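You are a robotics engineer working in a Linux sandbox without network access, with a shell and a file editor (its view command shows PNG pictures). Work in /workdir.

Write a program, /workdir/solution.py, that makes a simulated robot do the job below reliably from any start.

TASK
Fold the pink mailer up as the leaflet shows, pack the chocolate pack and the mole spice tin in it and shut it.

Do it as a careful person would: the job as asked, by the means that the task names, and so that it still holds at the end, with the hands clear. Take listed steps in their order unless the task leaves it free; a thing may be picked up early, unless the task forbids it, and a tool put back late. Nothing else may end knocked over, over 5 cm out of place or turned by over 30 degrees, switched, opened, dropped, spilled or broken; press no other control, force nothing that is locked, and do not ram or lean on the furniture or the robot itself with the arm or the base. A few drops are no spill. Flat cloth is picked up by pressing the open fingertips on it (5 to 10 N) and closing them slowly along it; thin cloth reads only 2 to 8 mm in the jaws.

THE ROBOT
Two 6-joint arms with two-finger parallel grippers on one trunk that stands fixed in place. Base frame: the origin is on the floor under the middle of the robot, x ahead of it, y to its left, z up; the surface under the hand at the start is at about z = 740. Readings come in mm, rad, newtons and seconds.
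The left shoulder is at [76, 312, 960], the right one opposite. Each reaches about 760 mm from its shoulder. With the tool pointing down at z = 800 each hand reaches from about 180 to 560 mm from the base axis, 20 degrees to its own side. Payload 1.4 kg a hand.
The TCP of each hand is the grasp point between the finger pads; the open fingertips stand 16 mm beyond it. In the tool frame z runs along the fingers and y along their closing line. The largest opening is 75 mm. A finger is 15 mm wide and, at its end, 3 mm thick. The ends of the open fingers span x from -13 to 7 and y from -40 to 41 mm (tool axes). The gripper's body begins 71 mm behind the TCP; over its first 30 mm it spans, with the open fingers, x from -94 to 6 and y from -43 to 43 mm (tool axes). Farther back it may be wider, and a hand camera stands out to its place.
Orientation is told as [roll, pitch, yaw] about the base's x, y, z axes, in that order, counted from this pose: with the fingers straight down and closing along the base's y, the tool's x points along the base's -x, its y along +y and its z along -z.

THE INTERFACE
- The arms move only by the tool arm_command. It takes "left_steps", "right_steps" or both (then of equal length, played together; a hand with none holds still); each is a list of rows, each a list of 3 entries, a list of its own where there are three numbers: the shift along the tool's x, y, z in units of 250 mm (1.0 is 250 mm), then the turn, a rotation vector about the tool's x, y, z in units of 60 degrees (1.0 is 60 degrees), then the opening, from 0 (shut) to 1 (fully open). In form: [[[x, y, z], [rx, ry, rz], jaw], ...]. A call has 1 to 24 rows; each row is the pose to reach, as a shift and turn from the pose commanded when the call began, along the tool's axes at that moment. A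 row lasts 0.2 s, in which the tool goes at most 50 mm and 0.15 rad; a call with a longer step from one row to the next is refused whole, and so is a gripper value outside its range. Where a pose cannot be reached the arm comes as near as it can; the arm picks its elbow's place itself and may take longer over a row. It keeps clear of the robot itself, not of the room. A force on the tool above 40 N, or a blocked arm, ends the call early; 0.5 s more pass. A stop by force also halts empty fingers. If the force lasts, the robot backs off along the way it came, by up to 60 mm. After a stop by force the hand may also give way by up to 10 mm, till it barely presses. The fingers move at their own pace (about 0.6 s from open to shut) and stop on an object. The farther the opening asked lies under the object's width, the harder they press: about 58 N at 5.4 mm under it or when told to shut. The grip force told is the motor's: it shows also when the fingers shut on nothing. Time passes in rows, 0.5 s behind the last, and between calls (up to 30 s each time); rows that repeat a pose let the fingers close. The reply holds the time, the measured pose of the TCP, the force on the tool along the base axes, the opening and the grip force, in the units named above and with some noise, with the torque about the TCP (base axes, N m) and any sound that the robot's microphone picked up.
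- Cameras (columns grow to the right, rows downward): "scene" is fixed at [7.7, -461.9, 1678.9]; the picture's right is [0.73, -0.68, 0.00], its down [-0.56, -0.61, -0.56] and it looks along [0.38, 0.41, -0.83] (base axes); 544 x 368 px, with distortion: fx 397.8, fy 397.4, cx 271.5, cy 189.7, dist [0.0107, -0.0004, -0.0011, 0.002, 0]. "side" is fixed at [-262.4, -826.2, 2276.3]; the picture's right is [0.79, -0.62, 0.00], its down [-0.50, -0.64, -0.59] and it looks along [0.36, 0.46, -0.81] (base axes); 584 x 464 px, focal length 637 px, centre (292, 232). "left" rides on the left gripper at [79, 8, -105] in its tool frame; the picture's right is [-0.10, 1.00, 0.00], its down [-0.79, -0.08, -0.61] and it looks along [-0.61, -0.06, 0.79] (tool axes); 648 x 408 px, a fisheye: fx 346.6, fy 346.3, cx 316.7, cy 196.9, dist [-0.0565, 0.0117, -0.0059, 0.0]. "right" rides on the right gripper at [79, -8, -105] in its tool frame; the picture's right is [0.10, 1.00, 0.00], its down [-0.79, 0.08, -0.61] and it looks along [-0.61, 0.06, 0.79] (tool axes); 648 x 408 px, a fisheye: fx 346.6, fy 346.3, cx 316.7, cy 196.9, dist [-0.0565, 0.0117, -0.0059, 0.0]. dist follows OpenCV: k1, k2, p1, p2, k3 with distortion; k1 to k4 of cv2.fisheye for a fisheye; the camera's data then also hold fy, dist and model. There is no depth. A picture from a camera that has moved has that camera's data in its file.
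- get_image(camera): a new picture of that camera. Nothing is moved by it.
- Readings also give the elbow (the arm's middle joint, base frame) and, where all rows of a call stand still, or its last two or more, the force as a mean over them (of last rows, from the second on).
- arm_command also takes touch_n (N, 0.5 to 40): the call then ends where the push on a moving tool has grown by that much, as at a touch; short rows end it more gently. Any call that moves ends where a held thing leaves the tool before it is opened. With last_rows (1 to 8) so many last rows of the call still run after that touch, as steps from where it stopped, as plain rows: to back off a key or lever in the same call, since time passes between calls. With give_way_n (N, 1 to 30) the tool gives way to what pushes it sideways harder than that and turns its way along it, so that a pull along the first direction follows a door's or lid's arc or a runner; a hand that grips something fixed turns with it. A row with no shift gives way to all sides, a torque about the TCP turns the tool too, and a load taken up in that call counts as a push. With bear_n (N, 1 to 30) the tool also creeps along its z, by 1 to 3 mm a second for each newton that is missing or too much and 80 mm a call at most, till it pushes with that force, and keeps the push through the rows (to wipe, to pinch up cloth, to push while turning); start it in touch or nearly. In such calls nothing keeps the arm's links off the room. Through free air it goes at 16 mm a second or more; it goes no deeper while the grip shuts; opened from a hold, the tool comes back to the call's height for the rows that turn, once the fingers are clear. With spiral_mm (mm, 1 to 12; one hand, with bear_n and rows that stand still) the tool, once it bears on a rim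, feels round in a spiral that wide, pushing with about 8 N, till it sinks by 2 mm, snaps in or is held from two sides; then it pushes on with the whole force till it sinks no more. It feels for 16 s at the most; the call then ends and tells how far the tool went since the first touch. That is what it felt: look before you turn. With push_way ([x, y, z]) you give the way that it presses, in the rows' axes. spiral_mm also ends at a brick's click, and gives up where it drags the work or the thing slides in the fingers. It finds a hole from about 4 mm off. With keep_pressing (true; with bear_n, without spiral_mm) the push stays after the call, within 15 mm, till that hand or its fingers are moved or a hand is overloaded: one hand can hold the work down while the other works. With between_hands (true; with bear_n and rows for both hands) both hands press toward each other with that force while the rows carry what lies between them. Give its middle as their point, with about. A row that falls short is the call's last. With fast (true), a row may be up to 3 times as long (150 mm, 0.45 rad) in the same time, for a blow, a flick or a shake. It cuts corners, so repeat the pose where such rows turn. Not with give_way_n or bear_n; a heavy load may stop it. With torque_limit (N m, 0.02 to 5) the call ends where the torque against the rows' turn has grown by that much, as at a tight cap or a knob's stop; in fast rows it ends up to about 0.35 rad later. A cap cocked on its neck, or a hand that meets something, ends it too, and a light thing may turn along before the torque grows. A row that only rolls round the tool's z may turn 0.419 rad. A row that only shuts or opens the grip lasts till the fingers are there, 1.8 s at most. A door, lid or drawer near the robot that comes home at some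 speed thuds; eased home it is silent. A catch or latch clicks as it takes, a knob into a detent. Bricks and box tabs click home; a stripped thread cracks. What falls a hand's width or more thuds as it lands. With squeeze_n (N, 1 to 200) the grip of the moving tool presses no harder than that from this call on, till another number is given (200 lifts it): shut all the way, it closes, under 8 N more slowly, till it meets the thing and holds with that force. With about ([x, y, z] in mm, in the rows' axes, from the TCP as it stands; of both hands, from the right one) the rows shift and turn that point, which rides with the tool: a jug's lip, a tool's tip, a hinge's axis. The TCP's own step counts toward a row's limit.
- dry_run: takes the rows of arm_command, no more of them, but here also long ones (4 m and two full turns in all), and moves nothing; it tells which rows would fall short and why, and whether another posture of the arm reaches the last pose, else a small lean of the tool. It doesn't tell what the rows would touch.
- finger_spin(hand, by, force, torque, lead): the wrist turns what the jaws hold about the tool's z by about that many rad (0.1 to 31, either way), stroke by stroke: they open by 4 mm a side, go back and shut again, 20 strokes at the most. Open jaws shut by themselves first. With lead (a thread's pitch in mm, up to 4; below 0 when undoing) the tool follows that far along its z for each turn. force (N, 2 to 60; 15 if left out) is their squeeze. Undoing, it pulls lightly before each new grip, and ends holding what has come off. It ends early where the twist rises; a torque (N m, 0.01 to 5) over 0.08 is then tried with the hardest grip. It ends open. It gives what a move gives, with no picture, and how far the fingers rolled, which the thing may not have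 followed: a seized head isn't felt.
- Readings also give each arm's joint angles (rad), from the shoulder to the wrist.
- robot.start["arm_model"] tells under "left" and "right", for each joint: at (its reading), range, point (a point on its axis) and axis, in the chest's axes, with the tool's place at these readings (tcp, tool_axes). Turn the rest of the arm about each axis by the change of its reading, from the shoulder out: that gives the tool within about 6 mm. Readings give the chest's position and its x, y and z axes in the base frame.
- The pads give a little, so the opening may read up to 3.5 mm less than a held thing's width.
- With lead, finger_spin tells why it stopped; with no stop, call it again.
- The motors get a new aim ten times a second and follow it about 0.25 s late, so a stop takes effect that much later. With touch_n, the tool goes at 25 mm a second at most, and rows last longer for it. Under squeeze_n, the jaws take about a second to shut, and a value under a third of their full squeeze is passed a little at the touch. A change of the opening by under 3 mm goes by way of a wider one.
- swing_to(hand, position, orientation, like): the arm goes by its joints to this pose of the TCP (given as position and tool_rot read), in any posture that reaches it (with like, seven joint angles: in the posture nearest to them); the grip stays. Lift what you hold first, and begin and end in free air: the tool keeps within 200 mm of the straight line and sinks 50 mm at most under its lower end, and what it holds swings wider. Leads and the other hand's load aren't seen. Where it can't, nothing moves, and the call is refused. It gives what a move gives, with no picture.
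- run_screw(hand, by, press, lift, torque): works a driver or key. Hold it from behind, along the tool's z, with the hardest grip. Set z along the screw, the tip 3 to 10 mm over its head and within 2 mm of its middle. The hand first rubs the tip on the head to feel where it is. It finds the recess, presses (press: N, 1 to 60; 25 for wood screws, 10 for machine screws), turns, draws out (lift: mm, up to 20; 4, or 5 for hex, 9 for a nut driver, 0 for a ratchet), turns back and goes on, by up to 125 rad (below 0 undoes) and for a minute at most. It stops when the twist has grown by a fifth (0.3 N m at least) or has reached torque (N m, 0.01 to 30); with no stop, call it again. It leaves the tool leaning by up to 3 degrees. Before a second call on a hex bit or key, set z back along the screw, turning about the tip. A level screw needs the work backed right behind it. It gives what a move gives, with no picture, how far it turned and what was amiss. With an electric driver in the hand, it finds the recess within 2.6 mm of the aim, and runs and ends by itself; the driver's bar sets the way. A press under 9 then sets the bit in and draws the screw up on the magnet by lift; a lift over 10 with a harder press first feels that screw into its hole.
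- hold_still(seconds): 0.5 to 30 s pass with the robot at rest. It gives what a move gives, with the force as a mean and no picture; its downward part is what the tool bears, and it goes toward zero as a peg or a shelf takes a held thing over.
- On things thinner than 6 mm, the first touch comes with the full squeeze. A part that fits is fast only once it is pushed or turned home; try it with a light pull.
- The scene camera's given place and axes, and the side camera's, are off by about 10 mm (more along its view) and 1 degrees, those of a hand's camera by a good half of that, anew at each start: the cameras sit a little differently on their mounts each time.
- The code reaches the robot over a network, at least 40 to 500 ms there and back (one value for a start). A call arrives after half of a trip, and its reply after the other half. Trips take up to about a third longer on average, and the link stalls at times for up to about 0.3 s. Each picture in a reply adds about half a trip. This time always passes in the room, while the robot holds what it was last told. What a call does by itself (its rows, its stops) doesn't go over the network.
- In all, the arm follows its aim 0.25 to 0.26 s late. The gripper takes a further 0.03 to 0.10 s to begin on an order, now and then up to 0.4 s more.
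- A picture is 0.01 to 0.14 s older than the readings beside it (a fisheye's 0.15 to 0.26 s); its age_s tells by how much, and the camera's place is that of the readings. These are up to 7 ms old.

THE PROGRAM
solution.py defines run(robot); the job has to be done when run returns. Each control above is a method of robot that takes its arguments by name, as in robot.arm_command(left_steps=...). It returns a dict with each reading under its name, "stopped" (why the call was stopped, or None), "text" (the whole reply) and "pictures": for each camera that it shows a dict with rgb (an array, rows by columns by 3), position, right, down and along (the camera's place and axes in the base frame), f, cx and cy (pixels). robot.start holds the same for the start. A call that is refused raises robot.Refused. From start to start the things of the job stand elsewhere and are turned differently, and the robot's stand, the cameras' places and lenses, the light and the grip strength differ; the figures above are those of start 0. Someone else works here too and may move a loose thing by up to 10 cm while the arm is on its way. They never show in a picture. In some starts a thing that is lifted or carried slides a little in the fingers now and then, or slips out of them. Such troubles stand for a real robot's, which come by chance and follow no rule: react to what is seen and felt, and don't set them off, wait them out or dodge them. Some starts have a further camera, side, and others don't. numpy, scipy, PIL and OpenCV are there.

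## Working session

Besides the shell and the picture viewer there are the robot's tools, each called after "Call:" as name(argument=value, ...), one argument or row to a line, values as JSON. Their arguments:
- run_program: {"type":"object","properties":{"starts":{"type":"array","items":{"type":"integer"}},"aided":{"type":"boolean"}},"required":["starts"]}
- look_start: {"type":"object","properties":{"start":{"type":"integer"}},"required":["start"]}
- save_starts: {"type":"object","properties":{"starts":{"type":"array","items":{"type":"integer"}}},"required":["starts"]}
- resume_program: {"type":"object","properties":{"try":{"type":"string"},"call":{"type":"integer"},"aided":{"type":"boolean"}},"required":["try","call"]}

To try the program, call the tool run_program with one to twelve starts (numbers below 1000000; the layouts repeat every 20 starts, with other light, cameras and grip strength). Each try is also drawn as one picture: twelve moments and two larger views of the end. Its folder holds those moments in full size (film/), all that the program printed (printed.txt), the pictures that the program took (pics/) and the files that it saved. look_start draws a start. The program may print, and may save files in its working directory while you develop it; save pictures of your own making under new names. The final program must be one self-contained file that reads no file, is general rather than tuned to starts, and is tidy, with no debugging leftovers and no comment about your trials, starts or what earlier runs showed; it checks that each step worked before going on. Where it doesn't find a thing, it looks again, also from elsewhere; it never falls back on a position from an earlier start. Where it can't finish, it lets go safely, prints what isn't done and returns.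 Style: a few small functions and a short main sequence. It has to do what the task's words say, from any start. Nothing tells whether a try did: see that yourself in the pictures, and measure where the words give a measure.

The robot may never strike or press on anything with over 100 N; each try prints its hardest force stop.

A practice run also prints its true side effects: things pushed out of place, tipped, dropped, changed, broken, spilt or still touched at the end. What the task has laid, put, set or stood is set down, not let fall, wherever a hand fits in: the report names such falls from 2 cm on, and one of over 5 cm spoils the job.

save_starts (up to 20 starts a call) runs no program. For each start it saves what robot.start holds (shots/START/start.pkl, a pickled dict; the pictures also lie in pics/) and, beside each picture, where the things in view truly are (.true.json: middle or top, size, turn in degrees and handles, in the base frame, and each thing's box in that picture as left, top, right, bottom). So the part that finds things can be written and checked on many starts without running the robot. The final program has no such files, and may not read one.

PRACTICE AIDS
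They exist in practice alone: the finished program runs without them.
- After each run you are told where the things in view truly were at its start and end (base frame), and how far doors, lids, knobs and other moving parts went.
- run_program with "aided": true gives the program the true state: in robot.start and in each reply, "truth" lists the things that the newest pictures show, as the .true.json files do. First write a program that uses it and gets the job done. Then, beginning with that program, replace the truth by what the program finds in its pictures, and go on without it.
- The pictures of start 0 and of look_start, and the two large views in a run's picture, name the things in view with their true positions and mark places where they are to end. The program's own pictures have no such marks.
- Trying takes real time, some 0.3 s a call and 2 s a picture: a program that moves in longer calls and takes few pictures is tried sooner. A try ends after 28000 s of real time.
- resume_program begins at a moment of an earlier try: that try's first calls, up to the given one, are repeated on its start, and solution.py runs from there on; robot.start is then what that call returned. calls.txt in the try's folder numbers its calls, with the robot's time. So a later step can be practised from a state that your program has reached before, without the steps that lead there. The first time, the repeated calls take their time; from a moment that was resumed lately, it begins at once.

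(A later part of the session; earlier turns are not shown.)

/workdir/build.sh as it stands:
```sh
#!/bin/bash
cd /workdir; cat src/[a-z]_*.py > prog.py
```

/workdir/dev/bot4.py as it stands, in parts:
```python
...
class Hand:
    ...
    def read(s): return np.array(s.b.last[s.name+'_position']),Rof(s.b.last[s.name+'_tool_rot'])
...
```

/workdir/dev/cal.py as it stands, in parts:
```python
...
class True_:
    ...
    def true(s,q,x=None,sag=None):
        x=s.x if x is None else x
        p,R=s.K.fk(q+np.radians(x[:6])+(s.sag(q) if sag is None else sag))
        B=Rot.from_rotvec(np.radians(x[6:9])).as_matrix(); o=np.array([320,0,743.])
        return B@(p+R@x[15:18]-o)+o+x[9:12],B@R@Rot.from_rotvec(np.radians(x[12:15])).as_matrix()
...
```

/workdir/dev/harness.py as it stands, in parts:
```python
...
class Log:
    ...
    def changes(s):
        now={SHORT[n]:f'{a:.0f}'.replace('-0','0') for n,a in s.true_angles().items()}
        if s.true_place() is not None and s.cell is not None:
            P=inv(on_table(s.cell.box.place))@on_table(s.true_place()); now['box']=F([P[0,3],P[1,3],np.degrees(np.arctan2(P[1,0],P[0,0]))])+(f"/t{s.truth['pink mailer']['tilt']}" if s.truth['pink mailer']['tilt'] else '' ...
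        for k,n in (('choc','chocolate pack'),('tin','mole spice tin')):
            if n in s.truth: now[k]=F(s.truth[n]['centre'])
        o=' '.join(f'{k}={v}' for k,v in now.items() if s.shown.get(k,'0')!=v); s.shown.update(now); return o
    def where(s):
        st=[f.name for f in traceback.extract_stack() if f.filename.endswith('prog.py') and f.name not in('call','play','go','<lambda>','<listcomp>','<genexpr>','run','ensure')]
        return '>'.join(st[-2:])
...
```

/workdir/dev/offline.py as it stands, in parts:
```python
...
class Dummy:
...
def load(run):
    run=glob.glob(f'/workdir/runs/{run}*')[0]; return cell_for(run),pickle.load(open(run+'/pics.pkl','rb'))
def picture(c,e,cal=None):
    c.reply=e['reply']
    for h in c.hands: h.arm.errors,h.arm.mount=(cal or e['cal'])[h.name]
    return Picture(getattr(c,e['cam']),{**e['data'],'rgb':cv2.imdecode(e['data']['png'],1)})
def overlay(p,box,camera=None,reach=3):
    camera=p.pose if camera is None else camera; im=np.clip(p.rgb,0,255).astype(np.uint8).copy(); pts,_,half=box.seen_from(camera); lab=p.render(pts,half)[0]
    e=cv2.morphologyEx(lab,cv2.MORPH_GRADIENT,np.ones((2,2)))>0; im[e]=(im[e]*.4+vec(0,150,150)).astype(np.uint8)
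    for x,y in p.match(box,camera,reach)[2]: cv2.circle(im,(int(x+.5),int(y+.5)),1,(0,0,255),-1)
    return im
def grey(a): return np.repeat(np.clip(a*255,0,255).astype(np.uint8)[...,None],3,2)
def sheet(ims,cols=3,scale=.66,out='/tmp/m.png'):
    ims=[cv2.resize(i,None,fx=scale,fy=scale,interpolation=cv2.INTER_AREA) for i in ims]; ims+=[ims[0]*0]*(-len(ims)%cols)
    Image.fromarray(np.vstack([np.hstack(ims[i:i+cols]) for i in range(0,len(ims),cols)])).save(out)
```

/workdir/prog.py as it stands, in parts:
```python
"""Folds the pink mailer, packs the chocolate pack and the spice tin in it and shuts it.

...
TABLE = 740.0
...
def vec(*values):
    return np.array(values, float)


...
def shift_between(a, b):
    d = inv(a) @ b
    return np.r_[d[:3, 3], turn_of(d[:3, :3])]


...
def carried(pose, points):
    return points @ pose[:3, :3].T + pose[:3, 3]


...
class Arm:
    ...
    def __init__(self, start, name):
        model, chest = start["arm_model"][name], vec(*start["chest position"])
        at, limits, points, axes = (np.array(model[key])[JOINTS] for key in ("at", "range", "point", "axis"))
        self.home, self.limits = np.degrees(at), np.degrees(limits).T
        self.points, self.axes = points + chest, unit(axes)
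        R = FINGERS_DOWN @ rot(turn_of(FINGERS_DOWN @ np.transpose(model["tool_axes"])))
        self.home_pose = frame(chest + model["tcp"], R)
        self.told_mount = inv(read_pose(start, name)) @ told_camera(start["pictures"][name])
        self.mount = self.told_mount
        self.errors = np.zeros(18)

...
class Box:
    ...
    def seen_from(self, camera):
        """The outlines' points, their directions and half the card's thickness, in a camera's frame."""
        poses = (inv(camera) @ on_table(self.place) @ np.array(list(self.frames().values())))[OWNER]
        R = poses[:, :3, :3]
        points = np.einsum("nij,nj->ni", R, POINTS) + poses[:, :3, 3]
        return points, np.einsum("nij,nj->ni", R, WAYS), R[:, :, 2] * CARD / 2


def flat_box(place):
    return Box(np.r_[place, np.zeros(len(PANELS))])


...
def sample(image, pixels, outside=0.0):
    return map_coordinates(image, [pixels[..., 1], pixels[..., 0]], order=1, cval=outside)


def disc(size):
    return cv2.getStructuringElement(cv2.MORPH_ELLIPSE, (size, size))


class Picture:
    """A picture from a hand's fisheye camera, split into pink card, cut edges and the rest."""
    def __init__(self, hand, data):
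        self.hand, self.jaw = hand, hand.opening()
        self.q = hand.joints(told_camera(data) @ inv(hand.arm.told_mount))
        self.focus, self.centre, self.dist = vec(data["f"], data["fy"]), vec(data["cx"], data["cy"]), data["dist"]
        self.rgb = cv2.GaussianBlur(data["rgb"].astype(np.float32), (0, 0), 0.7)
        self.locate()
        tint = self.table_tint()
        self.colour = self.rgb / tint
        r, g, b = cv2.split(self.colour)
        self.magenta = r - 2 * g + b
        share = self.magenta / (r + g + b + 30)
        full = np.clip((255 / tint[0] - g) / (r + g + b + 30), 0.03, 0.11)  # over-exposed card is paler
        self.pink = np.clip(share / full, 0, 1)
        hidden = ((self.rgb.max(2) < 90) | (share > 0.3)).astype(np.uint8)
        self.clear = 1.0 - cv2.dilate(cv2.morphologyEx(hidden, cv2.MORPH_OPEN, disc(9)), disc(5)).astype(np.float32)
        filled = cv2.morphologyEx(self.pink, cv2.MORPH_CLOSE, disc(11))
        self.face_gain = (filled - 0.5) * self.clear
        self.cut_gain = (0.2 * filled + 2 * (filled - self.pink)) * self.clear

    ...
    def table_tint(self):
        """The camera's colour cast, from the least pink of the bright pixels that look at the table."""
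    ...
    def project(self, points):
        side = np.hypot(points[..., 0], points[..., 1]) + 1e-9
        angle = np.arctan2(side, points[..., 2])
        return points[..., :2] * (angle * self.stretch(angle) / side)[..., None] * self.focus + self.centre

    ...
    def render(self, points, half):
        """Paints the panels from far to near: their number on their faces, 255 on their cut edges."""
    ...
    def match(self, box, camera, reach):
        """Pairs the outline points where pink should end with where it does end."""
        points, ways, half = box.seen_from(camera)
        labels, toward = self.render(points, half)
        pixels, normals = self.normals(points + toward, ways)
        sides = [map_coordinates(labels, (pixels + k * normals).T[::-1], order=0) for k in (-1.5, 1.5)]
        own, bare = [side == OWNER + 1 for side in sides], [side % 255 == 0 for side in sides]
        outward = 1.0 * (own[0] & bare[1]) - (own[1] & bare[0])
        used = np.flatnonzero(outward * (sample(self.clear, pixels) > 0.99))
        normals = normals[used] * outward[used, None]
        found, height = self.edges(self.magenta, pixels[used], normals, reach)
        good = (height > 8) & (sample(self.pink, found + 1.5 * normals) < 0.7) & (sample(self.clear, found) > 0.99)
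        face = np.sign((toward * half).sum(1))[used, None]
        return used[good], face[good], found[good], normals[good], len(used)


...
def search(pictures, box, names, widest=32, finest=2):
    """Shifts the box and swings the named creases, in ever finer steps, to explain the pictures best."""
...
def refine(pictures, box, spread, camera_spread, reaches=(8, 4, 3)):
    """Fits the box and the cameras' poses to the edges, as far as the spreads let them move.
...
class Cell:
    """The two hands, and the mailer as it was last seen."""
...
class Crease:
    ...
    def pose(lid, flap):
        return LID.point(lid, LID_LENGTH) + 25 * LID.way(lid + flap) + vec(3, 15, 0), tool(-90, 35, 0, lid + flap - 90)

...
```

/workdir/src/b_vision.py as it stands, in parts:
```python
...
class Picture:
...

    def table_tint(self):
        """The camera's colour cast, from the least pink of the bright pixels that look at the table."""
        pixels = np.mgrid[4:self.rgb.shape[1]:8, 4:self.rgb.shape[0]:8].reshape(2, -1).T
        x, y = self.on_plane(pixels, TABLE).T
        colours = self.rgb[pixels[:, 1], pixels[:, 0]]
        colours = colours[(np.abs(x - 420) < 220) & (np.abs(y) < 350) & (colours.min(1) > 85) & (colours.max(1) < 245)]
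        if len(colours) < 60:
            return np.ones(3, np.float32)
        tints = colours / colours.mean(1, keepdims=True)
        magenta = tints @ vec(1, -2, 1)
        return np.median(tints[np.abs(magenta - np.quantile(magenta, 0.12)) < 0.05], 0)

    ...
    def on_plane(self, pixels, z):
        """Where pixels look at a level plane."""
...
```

View /tmp/m.png

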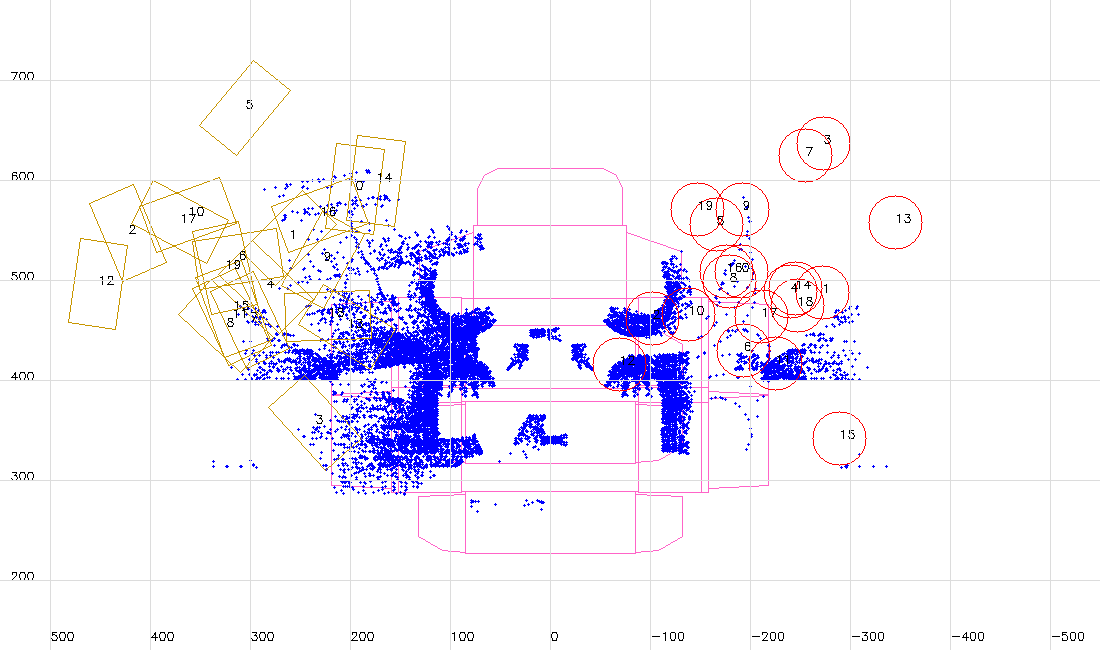

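```bash
cd /workdir; ls runs | tail -7; cat > /tmp/v.py <<'EOF'
import sys; sys.path.insert(0,'/workdir/dev')
from offline import *
ims=[]
for r in ('066_start2','066_start3','066_start15'):
    c,E=load(r)
    for i in (0,1):
        p=picture(c,E[i]); ims.append(np.clip(p.rgb,0,255).astype(np.uint8)); print(r,E[i]['cam'],p.table_tint()*100)
sheet(ims,2,.8)
EOF
python3 /tmp/v.py
```

```text
065_start0
066_start12
066_start13
066_start15
066_start17
066_start2
066_start3
066_start2 left [118.2  96.   85.8]
066_start2 right [101.5  99.6  98.9]
066_start3 left [108.7 101.2  90.2]
066_start3 right [104.3 101.4  94.3]
066_start15 left [104.3 100.6  95.1]
066_start15 right [101.6 100.9  97.5]
```

View /tmp/m.png

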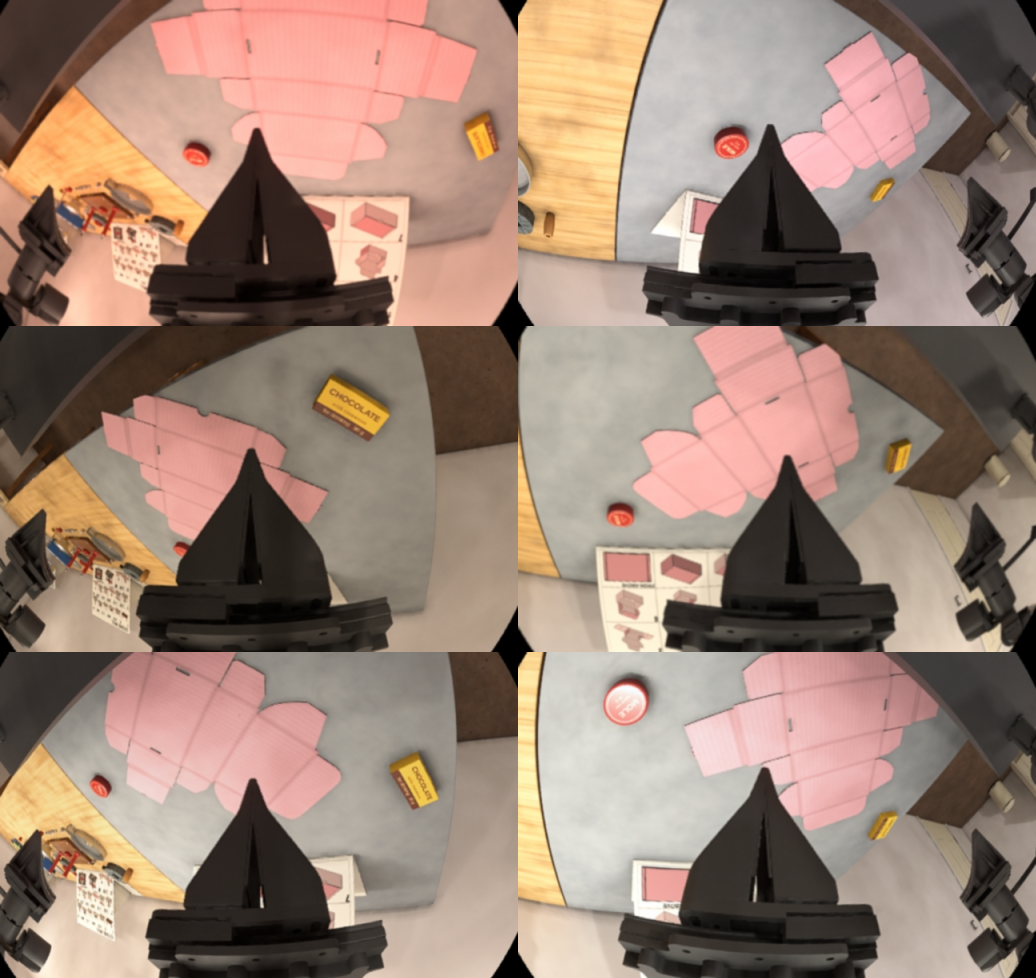

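```bash
cd /workdir; cat > /tmp/v.py <<'EOF'
import sys; sys.path.insert(0,'/workdir/dev')
from offline import *
ims=[]
c,E=load('066_start2')
print([(i,e['cam'][0],e['where']) for i,e in enumerate(E)][:14])
L=[e for e in E if e['cam']=='left']
for e in L[:6]:
    p=picture(c,e); ims+=[np.clip(p.rgb,0,255).astype(np.uint8),grey(p.pink)]
    box=flat_box(e['place']); pts,_,half=box.seen_from(p.pose); lab=p.render(pts,half)[0]
    card=cv2.erode(np.uint8(lab>0),disc(25))&(p.clear>.9); ring=cv2.dilate(np.uint8(lab>0),disc(71))&~cv2.dilate(np.uint8(lab>0),disc(35))&(p.clear>.9)
    print(p.table_tint()*100,'card',np.quantile(p.rgb[card>0],[.1,.5,.9],axis=0).round().tolist(),'table',np.quantile(p.rgb[ring>0],[.1,.5,.9],axis=0).round().tolist())
sheet(ims,4,.42)
EOF
python3 /tmp/v.py
```

```text
[(0, 'l', 'find_blank>picture'), (1, 'r', 'find_blank>picture'), (2, 'l', 'photograph>picture'), (3, 'l', 'photograph>picture'), (4, 'l', 'photograph>picture'), (5, 'l', 'photograph>picture'), (6, 'l', 'photograph>picture'), (7, 'r', 'photograph>picture'), (8, 'r', 'photograph>picture'), (9, 'r', 'photograph>picture'), (10, 'r', 'photograph>picture'), (11, 'r', 'photograph>picture'), (12, 'l', 'measure>picture'), (13, 'r', 'measure>picture')]
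[118.2  96.   85.8] card [[254.0, 158.0, 145.0], [255.0, 175.0, 161.0], [255.0, 187.0, 172.0]] table [[158.0, 93.0, 59.0], [197.0, 158.0, 141.0], [227.0, 182.0, 162.0]]
[118.2  96.   85.8] card [[248.0, 147.0, 136.0], [255.0, 170.0, 157.0], [255.0, 183.0, 169.0]] table [[112.0, 68.0, 48.0], [210.0, 170.0, 151.0], [246.0, 192.0, 167.0]]
[118.2  96.   85.9] card [[254.0, 161.0, 148.0], [255.0, 179.0, 165.0], [255.0, 190.0, 176.0]] table [[183.0, 147.0, 130.0], [209.0, 169.0, 149.0], [230.0, 186.0, 166.0]]
[118.1  96.   85.9] card [[254.0, 164.0, 151.0], [255.0, 194.0, 179.0], [255.0, 209.0, 193.0]] table [[189.0, 138.0, 106.0], [226.0, 183.0, 164.0], [254.0, 216.0, 183.0]]
[118.2  95.9  85.9] card [[233.0, 139.0, 129.0], [255.0, 184.0, 169.0], [255.0, 199.0, 184.0]] table [[129.0, 81.0, 61.0], [205.0, 159.0, 141.0], [253.0, 203.0, 179.0]]
[118.3  95.9  85.8] card [[212.0, 122.0, 112.0], [255.0, 166.0, 153.0], [255.0, 180.0, 166.0]] table [[148.0, 111.0, 98.0], [195.0, 148.0, 132.0], [236.0, 183.0, 160.0]]
```

View /tmp/m.png

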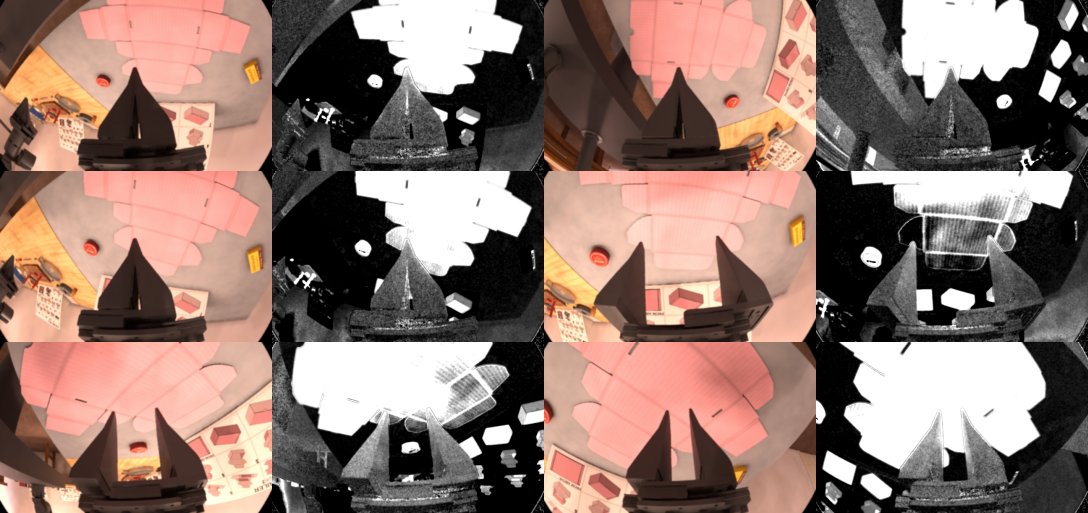

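Call:
save_starts(
  starts=[20,21,22,23,24,25,26,27,28,29,30,31,32,33,34,35,36,37,38,39],
)

```text
shots/20: start.pkl, pics/000_scene.true.json, pics/000_right.true.json, pics/000_left.true.json, pics/000_side.true.json
shots/21: start.pkl, pics/000_scene.true.json, pics/000_right.true.json, pics/000_left.true.json, pics/000_side.true.json
shots/22: start.pkl, pics/000_scene.true.json, pics/000_right.true.json, pics/000_left.true.json, pics/000_side.true.json
shots/23: start.pkl, pics/000_scene.true.json, pics/000_right.true.json, pics/000_left.true.json, pics/000_side.true.json
shots/24: start.pkl, pics/000_scene.true.json, pics/000_right.true.json, pics/000_left.true.json, pics/000_side.true.json
shots/25: start.pkl, pics/000_scene.true.json, pics/000_right.true.json, pics/000_left.true.json, pics/000_side.true.json
shots/26: start.pkl, pics/000_scene.true.json, pics/000_right.true.json, pics/000_left.true.json, pics/000_side.true.json
shots/27: start.pkl, pics/000_scene.true.json, pics/000_right.true.json, pics/000_left.true.json, pics/000_side.true.json
shots/28: start.pkl, pics/000_scene.true.json, pics/000_right.true.json, pics/000_left.true.json, pics/000_side.true.json
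shots/29: start.pkl, pics/000_scene.true.json, pics/000_right.true.json, pics/000_left.true.json, pics/000_side.true.json
shots/30: start.pkl, pics/000_scene.true.json, pics/000_right.true.json, pics/000_left.true.json, pics/000_side.true.json
shots/31: start.pkl, pics/000_scene.true.json, pics/000_right.true.json, pics/000_left.true.json, pics/000_side.true.json
shots/32: start.pkl, pics/000_scene.true.json, pics/000_right.true.json, pics/000_left.true.json, pics/000_side.true.json
shots/33: start.pkl, pics/000_scene.true.json, pics/000_right.true.json, pics/000_left.true.json, pics/000_side.true.json
shots/34: start.pkl, pics/000_scene.true.json, pics/000_right.true.json, pics/000_left.true.json, pics/000_side.true.json
shots/35: start.pkl, pics/000_scene.true.json, pics/000_right.true.json, pics/000_left.true.json, pics/000_side.true.json
shots/36: start.pkl, pics/000_scene.true.json, pics/000_right.true.json, pics/000_left.true.json, pics/000_side.true.json
shots/37: start.pkl, pics/000_scene.true.json, pics/000_right.true.json, pics/000_left.true.json, pics/000_side.true.json
shots/38: start.pkl, pics/000_scene.true.json, pics/000_right.true.json, pics/000_left.true.json, pics/000_side.true.json
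shots/39: start.pkl, pics/000_scene.true.json, pics/000_right.true.json, pics/000_left.true.json, pics/000_side.true.json
```

```bash
cd /workdir; cat > /tmp/v.py <<'EOF'
import sys; sys.path.insert(0,'/workdir/dev')
from offline import *
ims=[]
for s in range(40):
    st=pickle.load(open(f'/workdir/shots/{s}/start.pkl','rb'))
    for cam in ('left','right'):
        ims.append(st['pictures'][cam]['rgb'].copy()); cv2.putText(ims[-1],str(s),(10,60),0,2,(0,255,0),4)
sheet(ims,10,.2)
EOF
python3 /tmp/v.py
```

```text
(no output)
```

View /tmp/m.png

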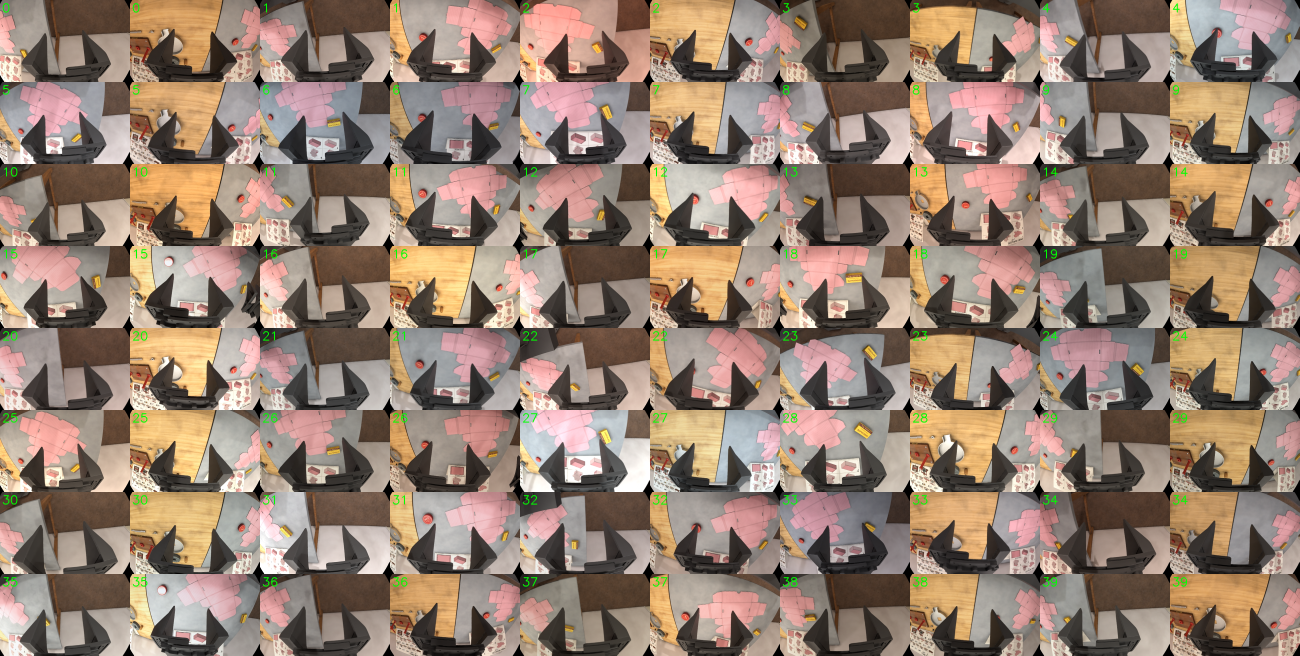

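```bash
cd /workdir; python3 - <<'EOF'
import re
s=open('src/b_vision.py').read()
old=s[s.index("        tint = self.table_tint()\n"):s.index("        self.clear = 1.0 -")]
new='''        tint = self.table_tint()
        self.colour = self.rgb / tint
        g = self.colour[..., 1]
        r, b = (np.where(self.rgb[..., i] > 250, np.maximum(self.colour[..., i], g), self.colour[..., i]) for i in (0, 2))
        self.magenta = r - 2 * g + b
        room = np.clip(255 / tint[0] - g, 0, None) + np.clip(255 / tint[2] - g, 0, 0.035 * g)
        self.contrast = np.clip(0.85 * room, 5, 0.11 * (r + g + b + 30) + 2)  # over-exposed card is paler
        self.pink = np.clip(self.magenta / self.contrast, 0, 1)
        hidden = (self.rgb.max(2) < 90) | (self.magenta > 0.3 * (r + g + b + 30)) | (room < 3)
        hidden = hidden.astype(np.uint8)
'''
s=s.replace(old,new)
s=s.replace("""        good = (height > 8) & (sample(self.pink, found + 1.5 * normals) < 0.7) & (sample(self.clear, found) > 0.99)
""","""        good = height > np.minimum(8, 0.6 * sample(self.contrast, found - 2 * normals))
        good &= (sample(self.pink, found + 1.5 * normals) < 0.7) & (sample(self.clear, found) > 0.99)
""")
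open('src/b_vision.py','w').write(s)
EOF
./build.sh; cat > /tmp/v.py <<'EOF'
import sys; sys.path.insert(0,'/workdir/dev')
from offline import *
import prog,json
ims=[]
c,E=load('066_start2')
cal=E[-1]['cal']
for i in (4,5,6,12):
    e=E[i]; p=picture(c,e,cal); box=flat_box(e['place']); _,box=search([p],box,[]); b,(cam,),q=refine([p],box,0*box.state,(30,5),(20,10,5,3)); print(i,q,box.place,e['place'],shift_between(p.pose,cam))
    ims+=[overlay(p,box,cam),grey(p.pink*.8*p.clear+.4*(1-p.clear))]
for s,cam in ((27,'left'),(31,'left'),(2,'left'),(33,'left')):
    st=pickle.load(open(f'/workdir/shots/{s}/start.pkl','rb')); c=Cell(Dummy(st)); p=Picture(getattr(c,cam),st['pictures'][cam])
    d=json.load(open(f'/workdir/shots/{s}/pics/000_side.true.json')) if os.path.exists(f'/workdir/shots/{s}/pics/000_side.true.json') else json.load(open(f'/workdir/shots/{s}/pics/000_scene.true.json'))
    d=d if isinstance(d,list) else d['things']; m=[t for t in d if t['name']=='pink mailer'][0]; box=flat_box((*m['centre'][:2],m['yaw']+90))
    _,b=search([p],box,[]); _,(cam,),q=refine([p],b,0*box.state,(30,5),(20,10,5,3)); print(s,q,box.place,b.place,p.table_tint()*100)
    ims+=[overlay(p,b,cam),grey(p.pink*.8*p.clear+.4*(1-p.clear))]
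sheet(ims,4,.5)
EOF
sed -i '1s/$/; import os/' /tmp/v.py; python3 /tmp/v.py
```

```text
4 0.4497816593886463 [338. 185. -25.] [336. 191. -24.] [ 1.9 -0.1  0.2  0.  -0.4  0.1]
5 0.5339366515837104 [336. 185. -24.] [336. 191. -24.] [-4.6  2.3  0.3  0.4  0.9  0.1]
6 0.7818181818181819 [338. 187. -25.] [336. 191. -24.] [ 1.3  0.5 -0.1  0.  -0.2  0.2]
12 0.572 [347.1  38.1  -7.9] [349.1  40.1  -8.9] [-1.8  1.7  1.   0.2  0.3 -0.1]
27 0.8325991189427313 [296.  87.  12.] [276.  95.  12.] [ 95.9 100.7 103.4]
31 0.7301587301587301 [322.  80.  25.] [278.  88.  25.] [100.1  99.8 100. ]
2 0.7014388489208633 [336. 191. -24.] [334. 185. -21.] [118.2  95.9  85.9]
33 0.823943661971831 [ 328. -140.   16.] [ 304. -132.   14.] [ 98.1  98.2 103.7]
```

View /tmp/m.png

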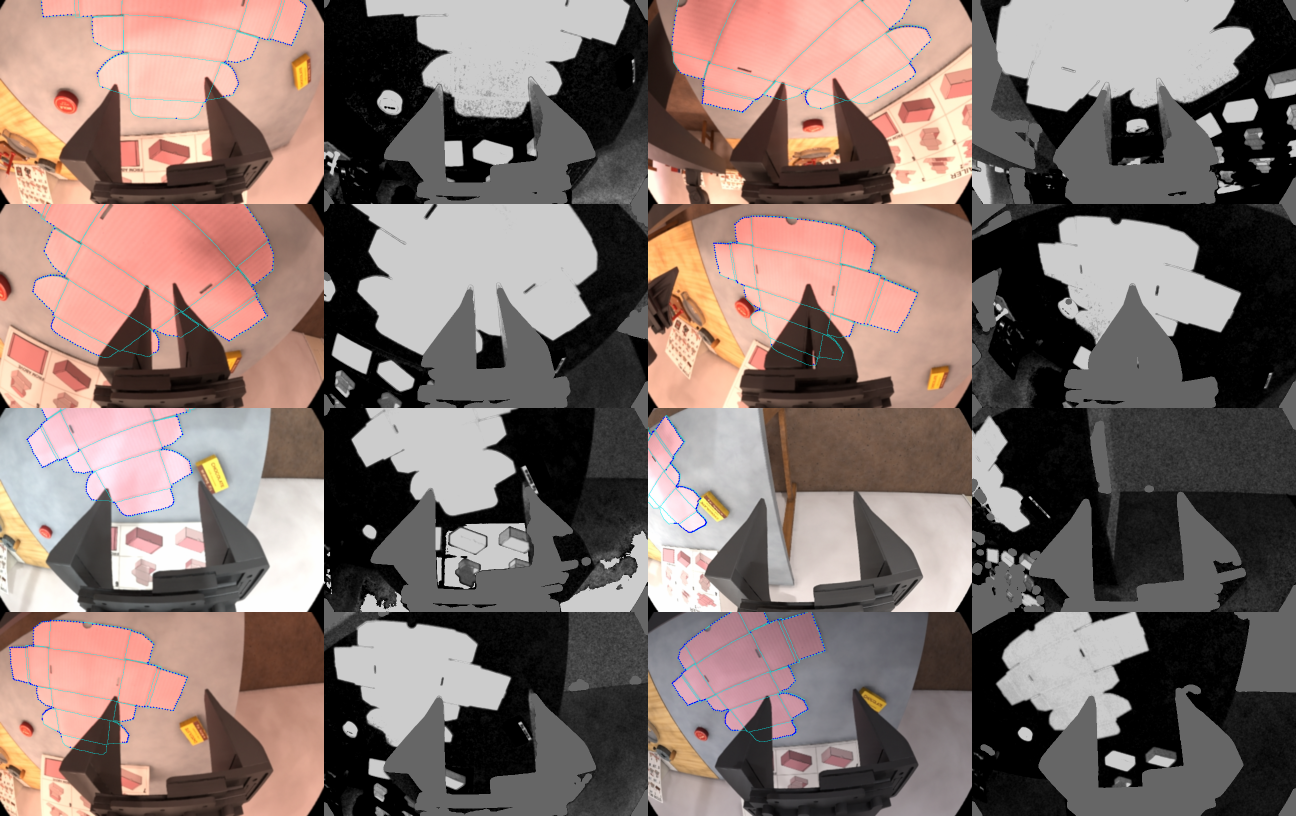

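```bash
cd /workdir; python3 - <<'EOF'
s=open('src/b_vision.py').read()
s=s.replace("""        tint = self.table_tint()
""","""        self.table = self.table_colour()
        tint = self.table / self.table.mean()
""")
s=s.replace("""        hidden = (self.rgb.max(2) < 90) | (self.magenta > 0.3 * (r + g + b + 30)) | (room < 3)
        hidden = hidden.astype(np.uint8)
""","""        dark, white = r + g + b < 0.55 * self.table.sum(), (room < 3) | (self.rgb[..., 1] > 245)
        hidden = (dark | white | (self.magenta > 0.3 * (r + g + b + 30))).astype(np.uint8)
""")
s=s.replace('''    def table_tint(self):
        """The camera's colour cast, from the least pink of the bright pixels that look at the table."""''','''    def table_colour(self):
        """The grey table as this camera shows it, from the least pink of the bright pixels that look at it."""''')
s=s.replace("return np.ones(3, np.float32)","return np.full(3, 150, np.float32)")
s=s.replace("""        tints = colours / colours.mean(1, keepdims=True)
        magenta = tints @ vec(1, -2, 1)
        return np.median(tints[np.abs(magenta - np.quantile(magenta, 0.12)) < 0.05], 0)""","""        magenta = colours @ vec(1, -2, 1) / colours.mean(1)
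        return np.median(colours[np.abs(magenta - np.quantile(magenta, 0.12, method="nearest")) < 0.05], 0)""")
s=s.replace("""        good &= (sample(self.pink, found + 1.5 * normals) < 0.7) & (sample(self.clear, found) > 0.99)
""","""        beyond = np.minimum(*(sample(self.pink, found + k * normals) for k in (1.5, 3)))
        good &= (beyond < 0.7) & (sample(self.clear, found) > 0.99)
""")
open('src/b_vision.py','w').write(s)
EOF
./build.sh; sed -i 's/p.table_tint()\*100/p.table/' /tmp/v.py; python3 /tmp/v.py
```

```text
4 0.4590909090909091 [338. 185. -25.] [336. 191. -24.] [ 2.1  0.3  0.4  0.1 -0.4  0. ]
5 0.5260663507109005 [336. 185. -24.] [336. 191. -24.] [-4.7  2.4  0.4  0.5  1.   0.1]
6 0.7870370370370371 [338. 187. -25.] [336. 191. -24.] [ 1.3  0.6 -0.1  0.  -0.2  0.2]
12 0.5774058577405857 [347.1  38.1  -7.9] [349.1  40.1  -8.9] [-2.5  2.5  1.   0.4  0.4 -0.1]
27 0.8355555555555556 [296.  87.  12.] [276.  95.  12.] [197.1 206.7 212.2]
31 0.9230769230769231 [322.  80.  25.] [276.  88.  25.] [204.3 203.5 202.7]
2 0.683206106870229 [336. 191. -24.] [334. 185. -21.] [217.8 176.5 157.7]
33 0.8245614035087719 [ 328. -140.   16.] [ 304. -132.   14.] [115.1 114.7 121.3]
```

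View /tmp/m.png

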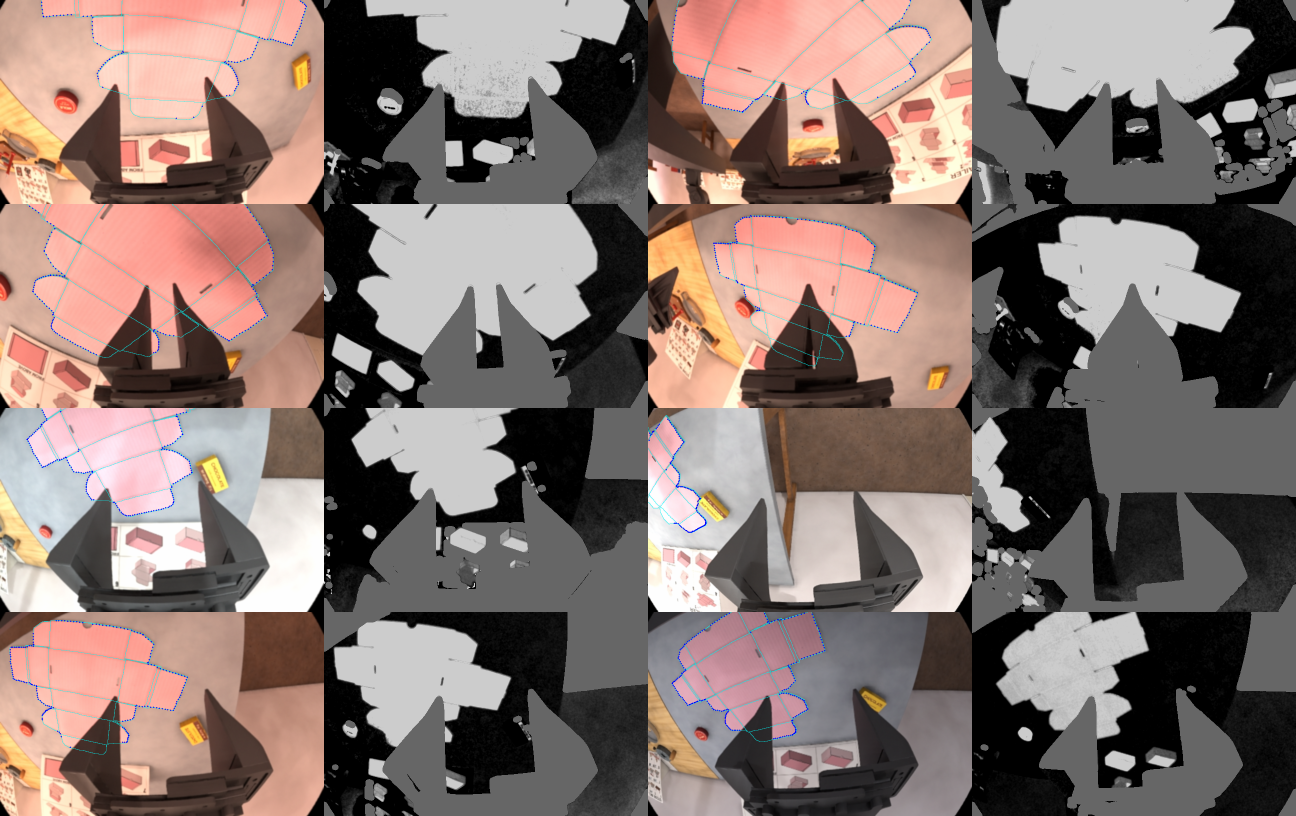

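```bash
cd /workdir; cat > /tmp/v2.py <<'EOF'
import sys; sys.path.insert(0,'/workdir/dev')
from offline import *
c,E=load('066_start2'); cal=E[-1]['cal']
p=picture(c,E[4],cal)
for sl in ((slice(226,244),330),(60,slice(180,196))):
    print(p.rgb[sl].T.round()); print(p.magenta[sl].round()); print(p.contrast[sl].round()); print(p.pink[sl]*10)
EOF
python3 /tmp/v2.py
```

```text
[[254. 254. 254. 254. 255. 255. 255. 252. 245. 239. 237. 239. 241. 243. 244. 245. 245. 245.]
 [211. 210. 210. 210. 211. 211. 209. 203. 195. 191. 191. 194. 197. 199. 199. 200. 200. 200.]
 [194. 192. 192. 193. 194. 194. 192. 186. 178. 173. 173. 175. 177. 178. 179. 179. 179. 179.]]
[ 6.  5.  5.  6.  6.  6.  6.  7.  8.  5.  2.  0. -1. -2. -2. -1. -1. -1.]
[ 7.  7.  7.  7.  7.  7.  6. 10. 16. 20. 20. 17. 15. 13. 13. 12. 12. 12.]
[8.5 7.5 7.8 8.6 9.  9.2 8.9 6.7 4.7 2.7 1.1 0.1 0.  0.  0.  0.  0.  0. ]
[[219. 216. 212. 211. 216. 229. 245. 253. 255. 255. 255. 255. 255. 255. 255. 255.]
 [179. 176. 173. 170. 169. 175. 186. 196. 201. 203. 204. 203. 200. 198. 197. 197.]
 [160. 157. 154. 151. 151. 158. 170. 180. 186. 189. 189. 189. 186. 185. 184. 183.]]
[-1. -1. -2.  1.  7. 13. 17. 16. 13. 11. 10. 12. 15. 17. 18. 17.]
[31. 33. 36. 38. 39. 34. 24. 16. 11.  9.  9. 10. 12. 14. 14. 15.]
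[ 0.   0.   0.   0.2  1.7  3.8  7.   9.8 10.  10.  10.  10.  10.  10.  10.  10. ]
```

```bash
cd /workdir; python3 - <<'EOF'
s=open('src/b_vision.py').read()
old=s[s.index("        self.magenta = r - 2 * g + b\n"):s.index("        self.clear = 1.0 -")]
new='''        total = r + g + b + 30
        room = np.clip(255 / tint[0] - g, 0, None) + np.clip(255 / tint[2] - g, 0, 0.035 * g)
        self.magenta = (r - 2 * g + b) * np.clip(0.13 * total / (room + 0.5), 1, 12)  # over-exposed card is paler
        self.pink = np.clip(self.magenta / (0.11 * total), 0, 1)
        dark, white = total < 0.55 * self.table.sum() + 30, (room < 3) | (self.rgb[..., 1] > 245)
        hidden = (dark | white | (r - 2 * g + b > 0.3 * total)).astype(np.uint8)
'''
s=s.replace(old,new)
s=s.replace("""        good = height > np.minimum(8, 0.6 * sample(self.contrast, found - 2 * normals))
""","").replace("good &= (beyond < 0.7)","good = (height > 8) & (beyond < 0.7)")
open('src/b_vision.py','w').write(s)
EOF
./build.sh; python3 /tmp/v.py
```

```text
4 0.7909090909090909 [338. 185. -25.] [336. 191. -24.] [-1.3 -0.4 -1.  -0.2 -0.   0.2]
5 0.8093023255813954 [336. 185. -24.] [336. 191. -24.] [-5.9  0.5 -1.8 -0.   1.2  0.1]
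6 0.7844036697247706 [338. 187. -25.] [336. 191. -24.] [ 0.6 -0.3 -1.1 -0.2 -0.2  0.2]
12 0.7787234042553192 [345.1  38.1  -7.9] [349.1  40.1  -8.9] [-0.7 -3.5 -2.4 -0.4  0.   0.1]
27 0.8721461187214612 [296.  87.  12.] [276.  95.  12.] [197.1 206.7 212.2]
31 0.8972602739726028 [322.  80.  25.] [276.  88.  25.] [204.3 203.5 202.7]
2 0.8461538461538461 [336. 191. -24.] [334. 185. -21.] [217.8 176.5 157.7]
33 0.8175438596491228 [ 328. -140.   16.] [ 304. -132.   14.] [115.1 114.7 121.3]
```

```bash
cd /workdir; cat > /tmp/v.py <<'EOF'
import sys,os,json; sys.path.insert(0,'/workdir/dev')
from offline import *
import prog
def crops(p,centre):
    q=p.project(carried(inv(p.pose),vec(*centre))); d=norm(p.pose[:3,3]-centre); w=int(346*75/d)
    if not (w<q[0]<648-w and 15<q[1]<330): return None
    cut=lambda a:cv2.resize(cv2.getRectSubPix(np.float32(a),(2*w,2*w),tuple(q)),(108,108))
    r,g,b=cv2.split(p.colour); T=r+g+b+30
    return np.hstack([np.uint8(cut(p.rgb)),grey(cut((r-b)/T*2)),grey(cut((r-g)/T*2)),grey(cut((g-b)/T*2))])
ims=[]
for r in ('066_start2','066_start3','066_start15','066_start12','066_start17'):
    c,E=load(r); cal=E[-1]['cal']
    for n,cam in (('chocolate pack','left'),('mole spice tin','right')):
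        k=0
        for e in E:
            if e['cam']!=cam or not e['items'][n]: continue
            o=crops(picture(c,e,cal),vec(*e['items'][n]['centre']))
            if o is not None: ims.append(o); k+=1
            if k==2: break
sheet(ims,3,1)
EOF
python3 /tmp/v.py
```

```text
(no output)
```

View /tmp/m.png

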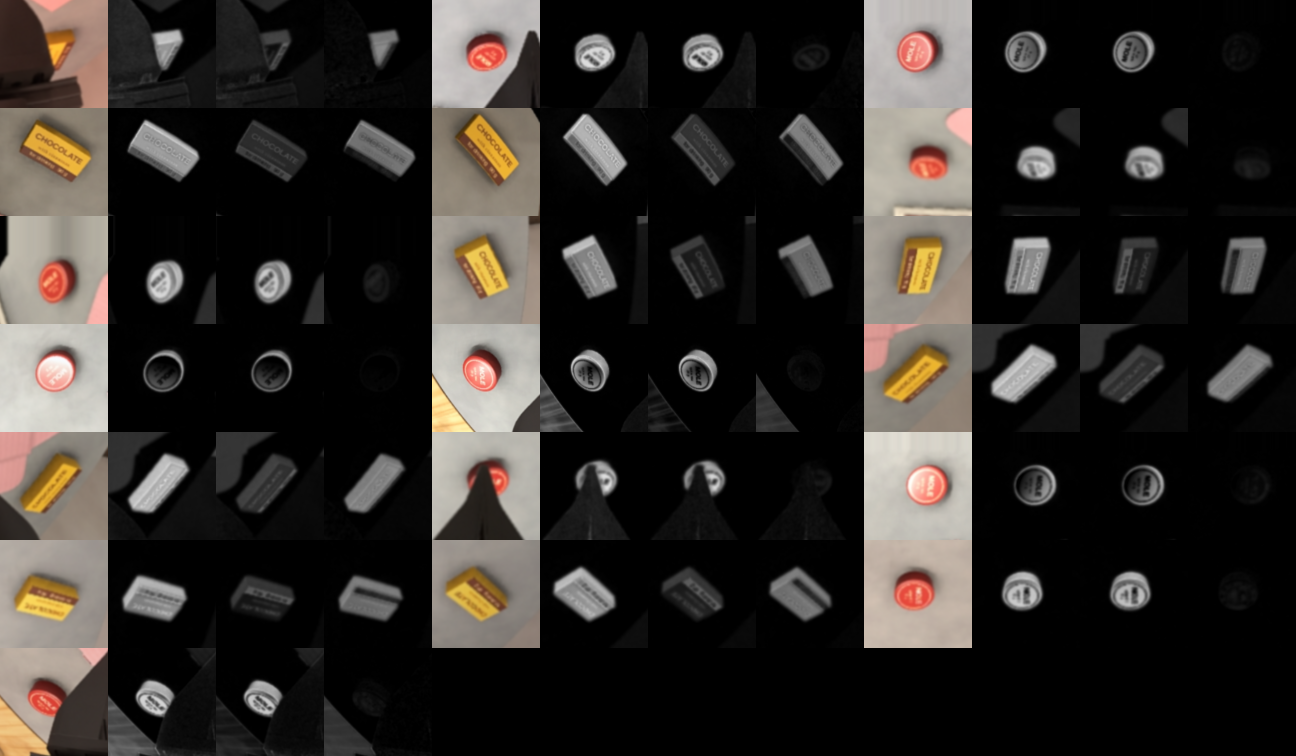

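```bash
cd /workdir; cat >> src/b_vision.py <<'EOF'


Thing = namedtuple("Thing", "name side length width hues spot")
HEIGHT = 20
CHOCOLATE = Thing("chocolate pack", "left", 85, 48, (0.45, 0.9), (555, 312))
TIN = Thing("spice tin", "right", 55, 55, (-0.2, 0.3), (545, -255))


def find_thing(picture, thing, floor=0):
    """Where a thing stands at the height floor: its middle and the heading of its length, or None."""
    r, g, b = cv2.split(picture.colour)
    warmth, hue = (r - b) / (r + g + b + 30), (g - b) / np.maximum(r - b, 1)
    own = (warmth > 0.24) & (hue > thing.hues[0]) & (hue < thing.hues[1])
    mask = cv2.morphologyEx(np.uint8((warmth > 0.16) & (hue < thing.hues[1])), cv2.MORPH_CLOSE, disc(3))
    best, place = 22, None
    for contour in cv2.findContours(mask, cv2.RETR_EXTERNAL, cv2.CHAIN_APPROX_NONE)[0]:
        pixels = contour[:, 0]
        if len(pixels) < 30 or own[cv2.fillPoly(0 * mask, [pixels], 1) > 0].mean() < 0.1:
            continue
        low, high = (cv2.convexHull(np.float32(picture.on_plane(pixels, TABLE + floor + z))) for z in (0, HEIGHT))
        area, footprint = cv2.intersectConvexConvex(low, high)  # what the outline covers both at its foot and its top
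        if area > 0.55 * thing.length * thing.width:
            (x, y), sides, heading = cv2.minAreaRect(footprint)
            miss = abs(max(sides) - thing.length) + abs(min(sides) - thing.width)
            if miss < best and 150 < x < 780 and abs(y) < 600:
                best, place = miss, vec(x, y, heading + 90 * (sides[1] > sides[0]))
    return place
EOF
./build.sh; cat > /tmp/v.py <<'EOF'
import sys,os,json,time; sys.path.insert(0,'/workdir/dev')
from offline import *
NM={CHOCOLATE:'chocolate pack',TIN:'mole spice tin'}
def show(p,T):
    o=''
    for th in NM:
        f=find_thing(p,th); t=T[NM[th]]
        if f is not None and t: d=f[:2]-t['centre'][:2]; o+=f" {th.name[0]}{d[0]:.0f},{d[1]:.0f}"+(f",{(f[2]-t['yaw']+90)%180-90:.0f}" if th is CHOCOLATE else '')
    return o or ' -'
for r in ('066_start2','066_start3','066_start15','066_start12','066_start17','066_start13'):
    c,E=load(r); cal=E[-1]['cal']; t=time.time()
    print(r,'|'.join(e['cam'][0]+show(picture(c,e,cal),e['items']) for e in E[:14]),round(time.time()-t,1))
for s in range(40):
    st=pickle.load(open(f'/workdir/shots/{s}/start.pkl','rb')); c=Cell(Dummy(st)); T={}
    for f in glob.glob(f'/workdir/shots/{s}/pics/*.true.json'):
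        d=json.load(open(f)); T.update({t['name']:t for t in (d if isinstance(d,list) else d['things'])})
    print(s,'|'.join(show(Picture(h,st['pictures'][h.name]),T) for h in c.hands),end='; ')
EOF
python3 /tmp/v.py
```

```text
066_start2 l c-3,-9,-1|r c2,-1,0 s-2,0|l s-2,-2|l c-1,-9,-2 s-3,-4|l c-0,-11,-2 s-1,-4|l -|l -|r c4,-7,-0 s-1,-3|r c5,-7,-1 s0,-5|r c1,-7,-1|r s1,-5|r -|l c-3,-12,-2 s-6,-2|r - 0.3
066_start3 l c-16,7,1|r c-15,7,2 s0,15|l s-4,14|l c-17,5,2 s3,9|l -|l -|l c-17,5,1|r s-0,17|r c-14,8,1 s1,14|r -|r c-17,9,16 s-3,15|r -|l c-16,6,1|r c-16,10,2 0.3
066_start15 l c-3,-3,-0|r c-5,-1,0|l -|l c-6,-2,-0 s-8,-1|l c-4,-3,-0|l -|l -|r c-5,5,3|r c-2,2,0 s-17,3|r c-5,1,0|r c-2,7,1|r s-11,0|l c-3,-1,0 s-10,-1|r c-6,2,1 s-11,1 0.3
066_start12 l c-3,-7,0 s-11,-7|r c-1,2,1|l -|l c-3,-7,-0 s-10,-7|l c-1,-8,-1 s-12,-6|l -|l -|r c-5,-8,1 s-18,-3|r c1,-2,-1 s-10,-3|r c-2,-6,1 s-11,-3|r c-0,3,0 s-12,-3|r -|l c-0,-8,-1 s-14,-10|r c1,6,1 s-12,-3 0.3
066_start17 l c8,-10,-1|r c12,-3,1 s-4,-6|l -|l c6,-10,-1|l c7,-11,-2|l -|l -|r c10,-7,-1|r c10,-7,-0 s-5,-6|r c8,-10,-2 s-5,-5|r c13,-3,-2|r s-10,-8|l c8,-10,-1|r c11,-2,0 s-5,-7 0.3
066_start13 l c9,-1,-1|r c8,1,-1 s4,-1|l s6,-6|l c6,-1,-1 s5,-6|l c7,-1,-1 s3,-4|l -|l -|r c7,2,-1|r c8,2,-1 s4,-2|r c8,-0,-2 s3,-3|r c9,6,-1|r -|l c9,-2,-1|r c6,4,0 s3,-0 0.3
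0  c4,-1,-4| -; 1  -| c-19,-28,-3; 2  c-37,8,22| -; 3  c3,36,-3| -; 4  c-19,32,-0| c-30,-21,-0; 5  c7,10,2 s14,13| -; 6  c-4,-5,-2 s-17,-11| c-67,-27,8 s1,-22; 7  c-13,6,0| -; 8  c9,-5,9| c17,6,-1; 9  c-54,6,-3| c-12,-74,3; 10  -| s-10,-5; 11  c-58,21,3| c12,-10,-3 s-21,-8; 12  c5,-11,-3 s-20,-11| c36,77,0; 13  c-23,-26,-0| c-29,-12,1 s-5,3; 14  -| -; 15  c-12,-18,-1 s-4,-16| c25,4,0; 16  -| -; 17  -| s9,-26; 18  c-9,6,-2| s-22,21; 19  s15,-40| c39,30,0; 20  -| -; 21  -| c-10,-24,-2 s-11,-4; 22  c4,7,7 s65,-34| c31,22,-2; 23  c3,-23,1| c19,-24,-4; 24  c16,19,1 s29,-6| -; 25  c31,8,3 s34,-1| c46,8,-7; 26  c-11,-11,-2 s-27,-13| c-56,-43,7; 27  c-19,3,-0| -; 28  c-29,-0,5| s-2,-15; 29  -| -; 30  -| s-1,7; 31  -| c16,-6,-5 s-9,-5; 32  c-13,-11,-4| -; 33  -| -; 34  c-9,-37,0| -; 35  -| c24,-7,-0; 36  -| -; 37  c-9,-14,4| c47,35,-2 s7,18; 38  c-17,-6,-1| c65,40,-3; 39  -| s20,-8; 
```

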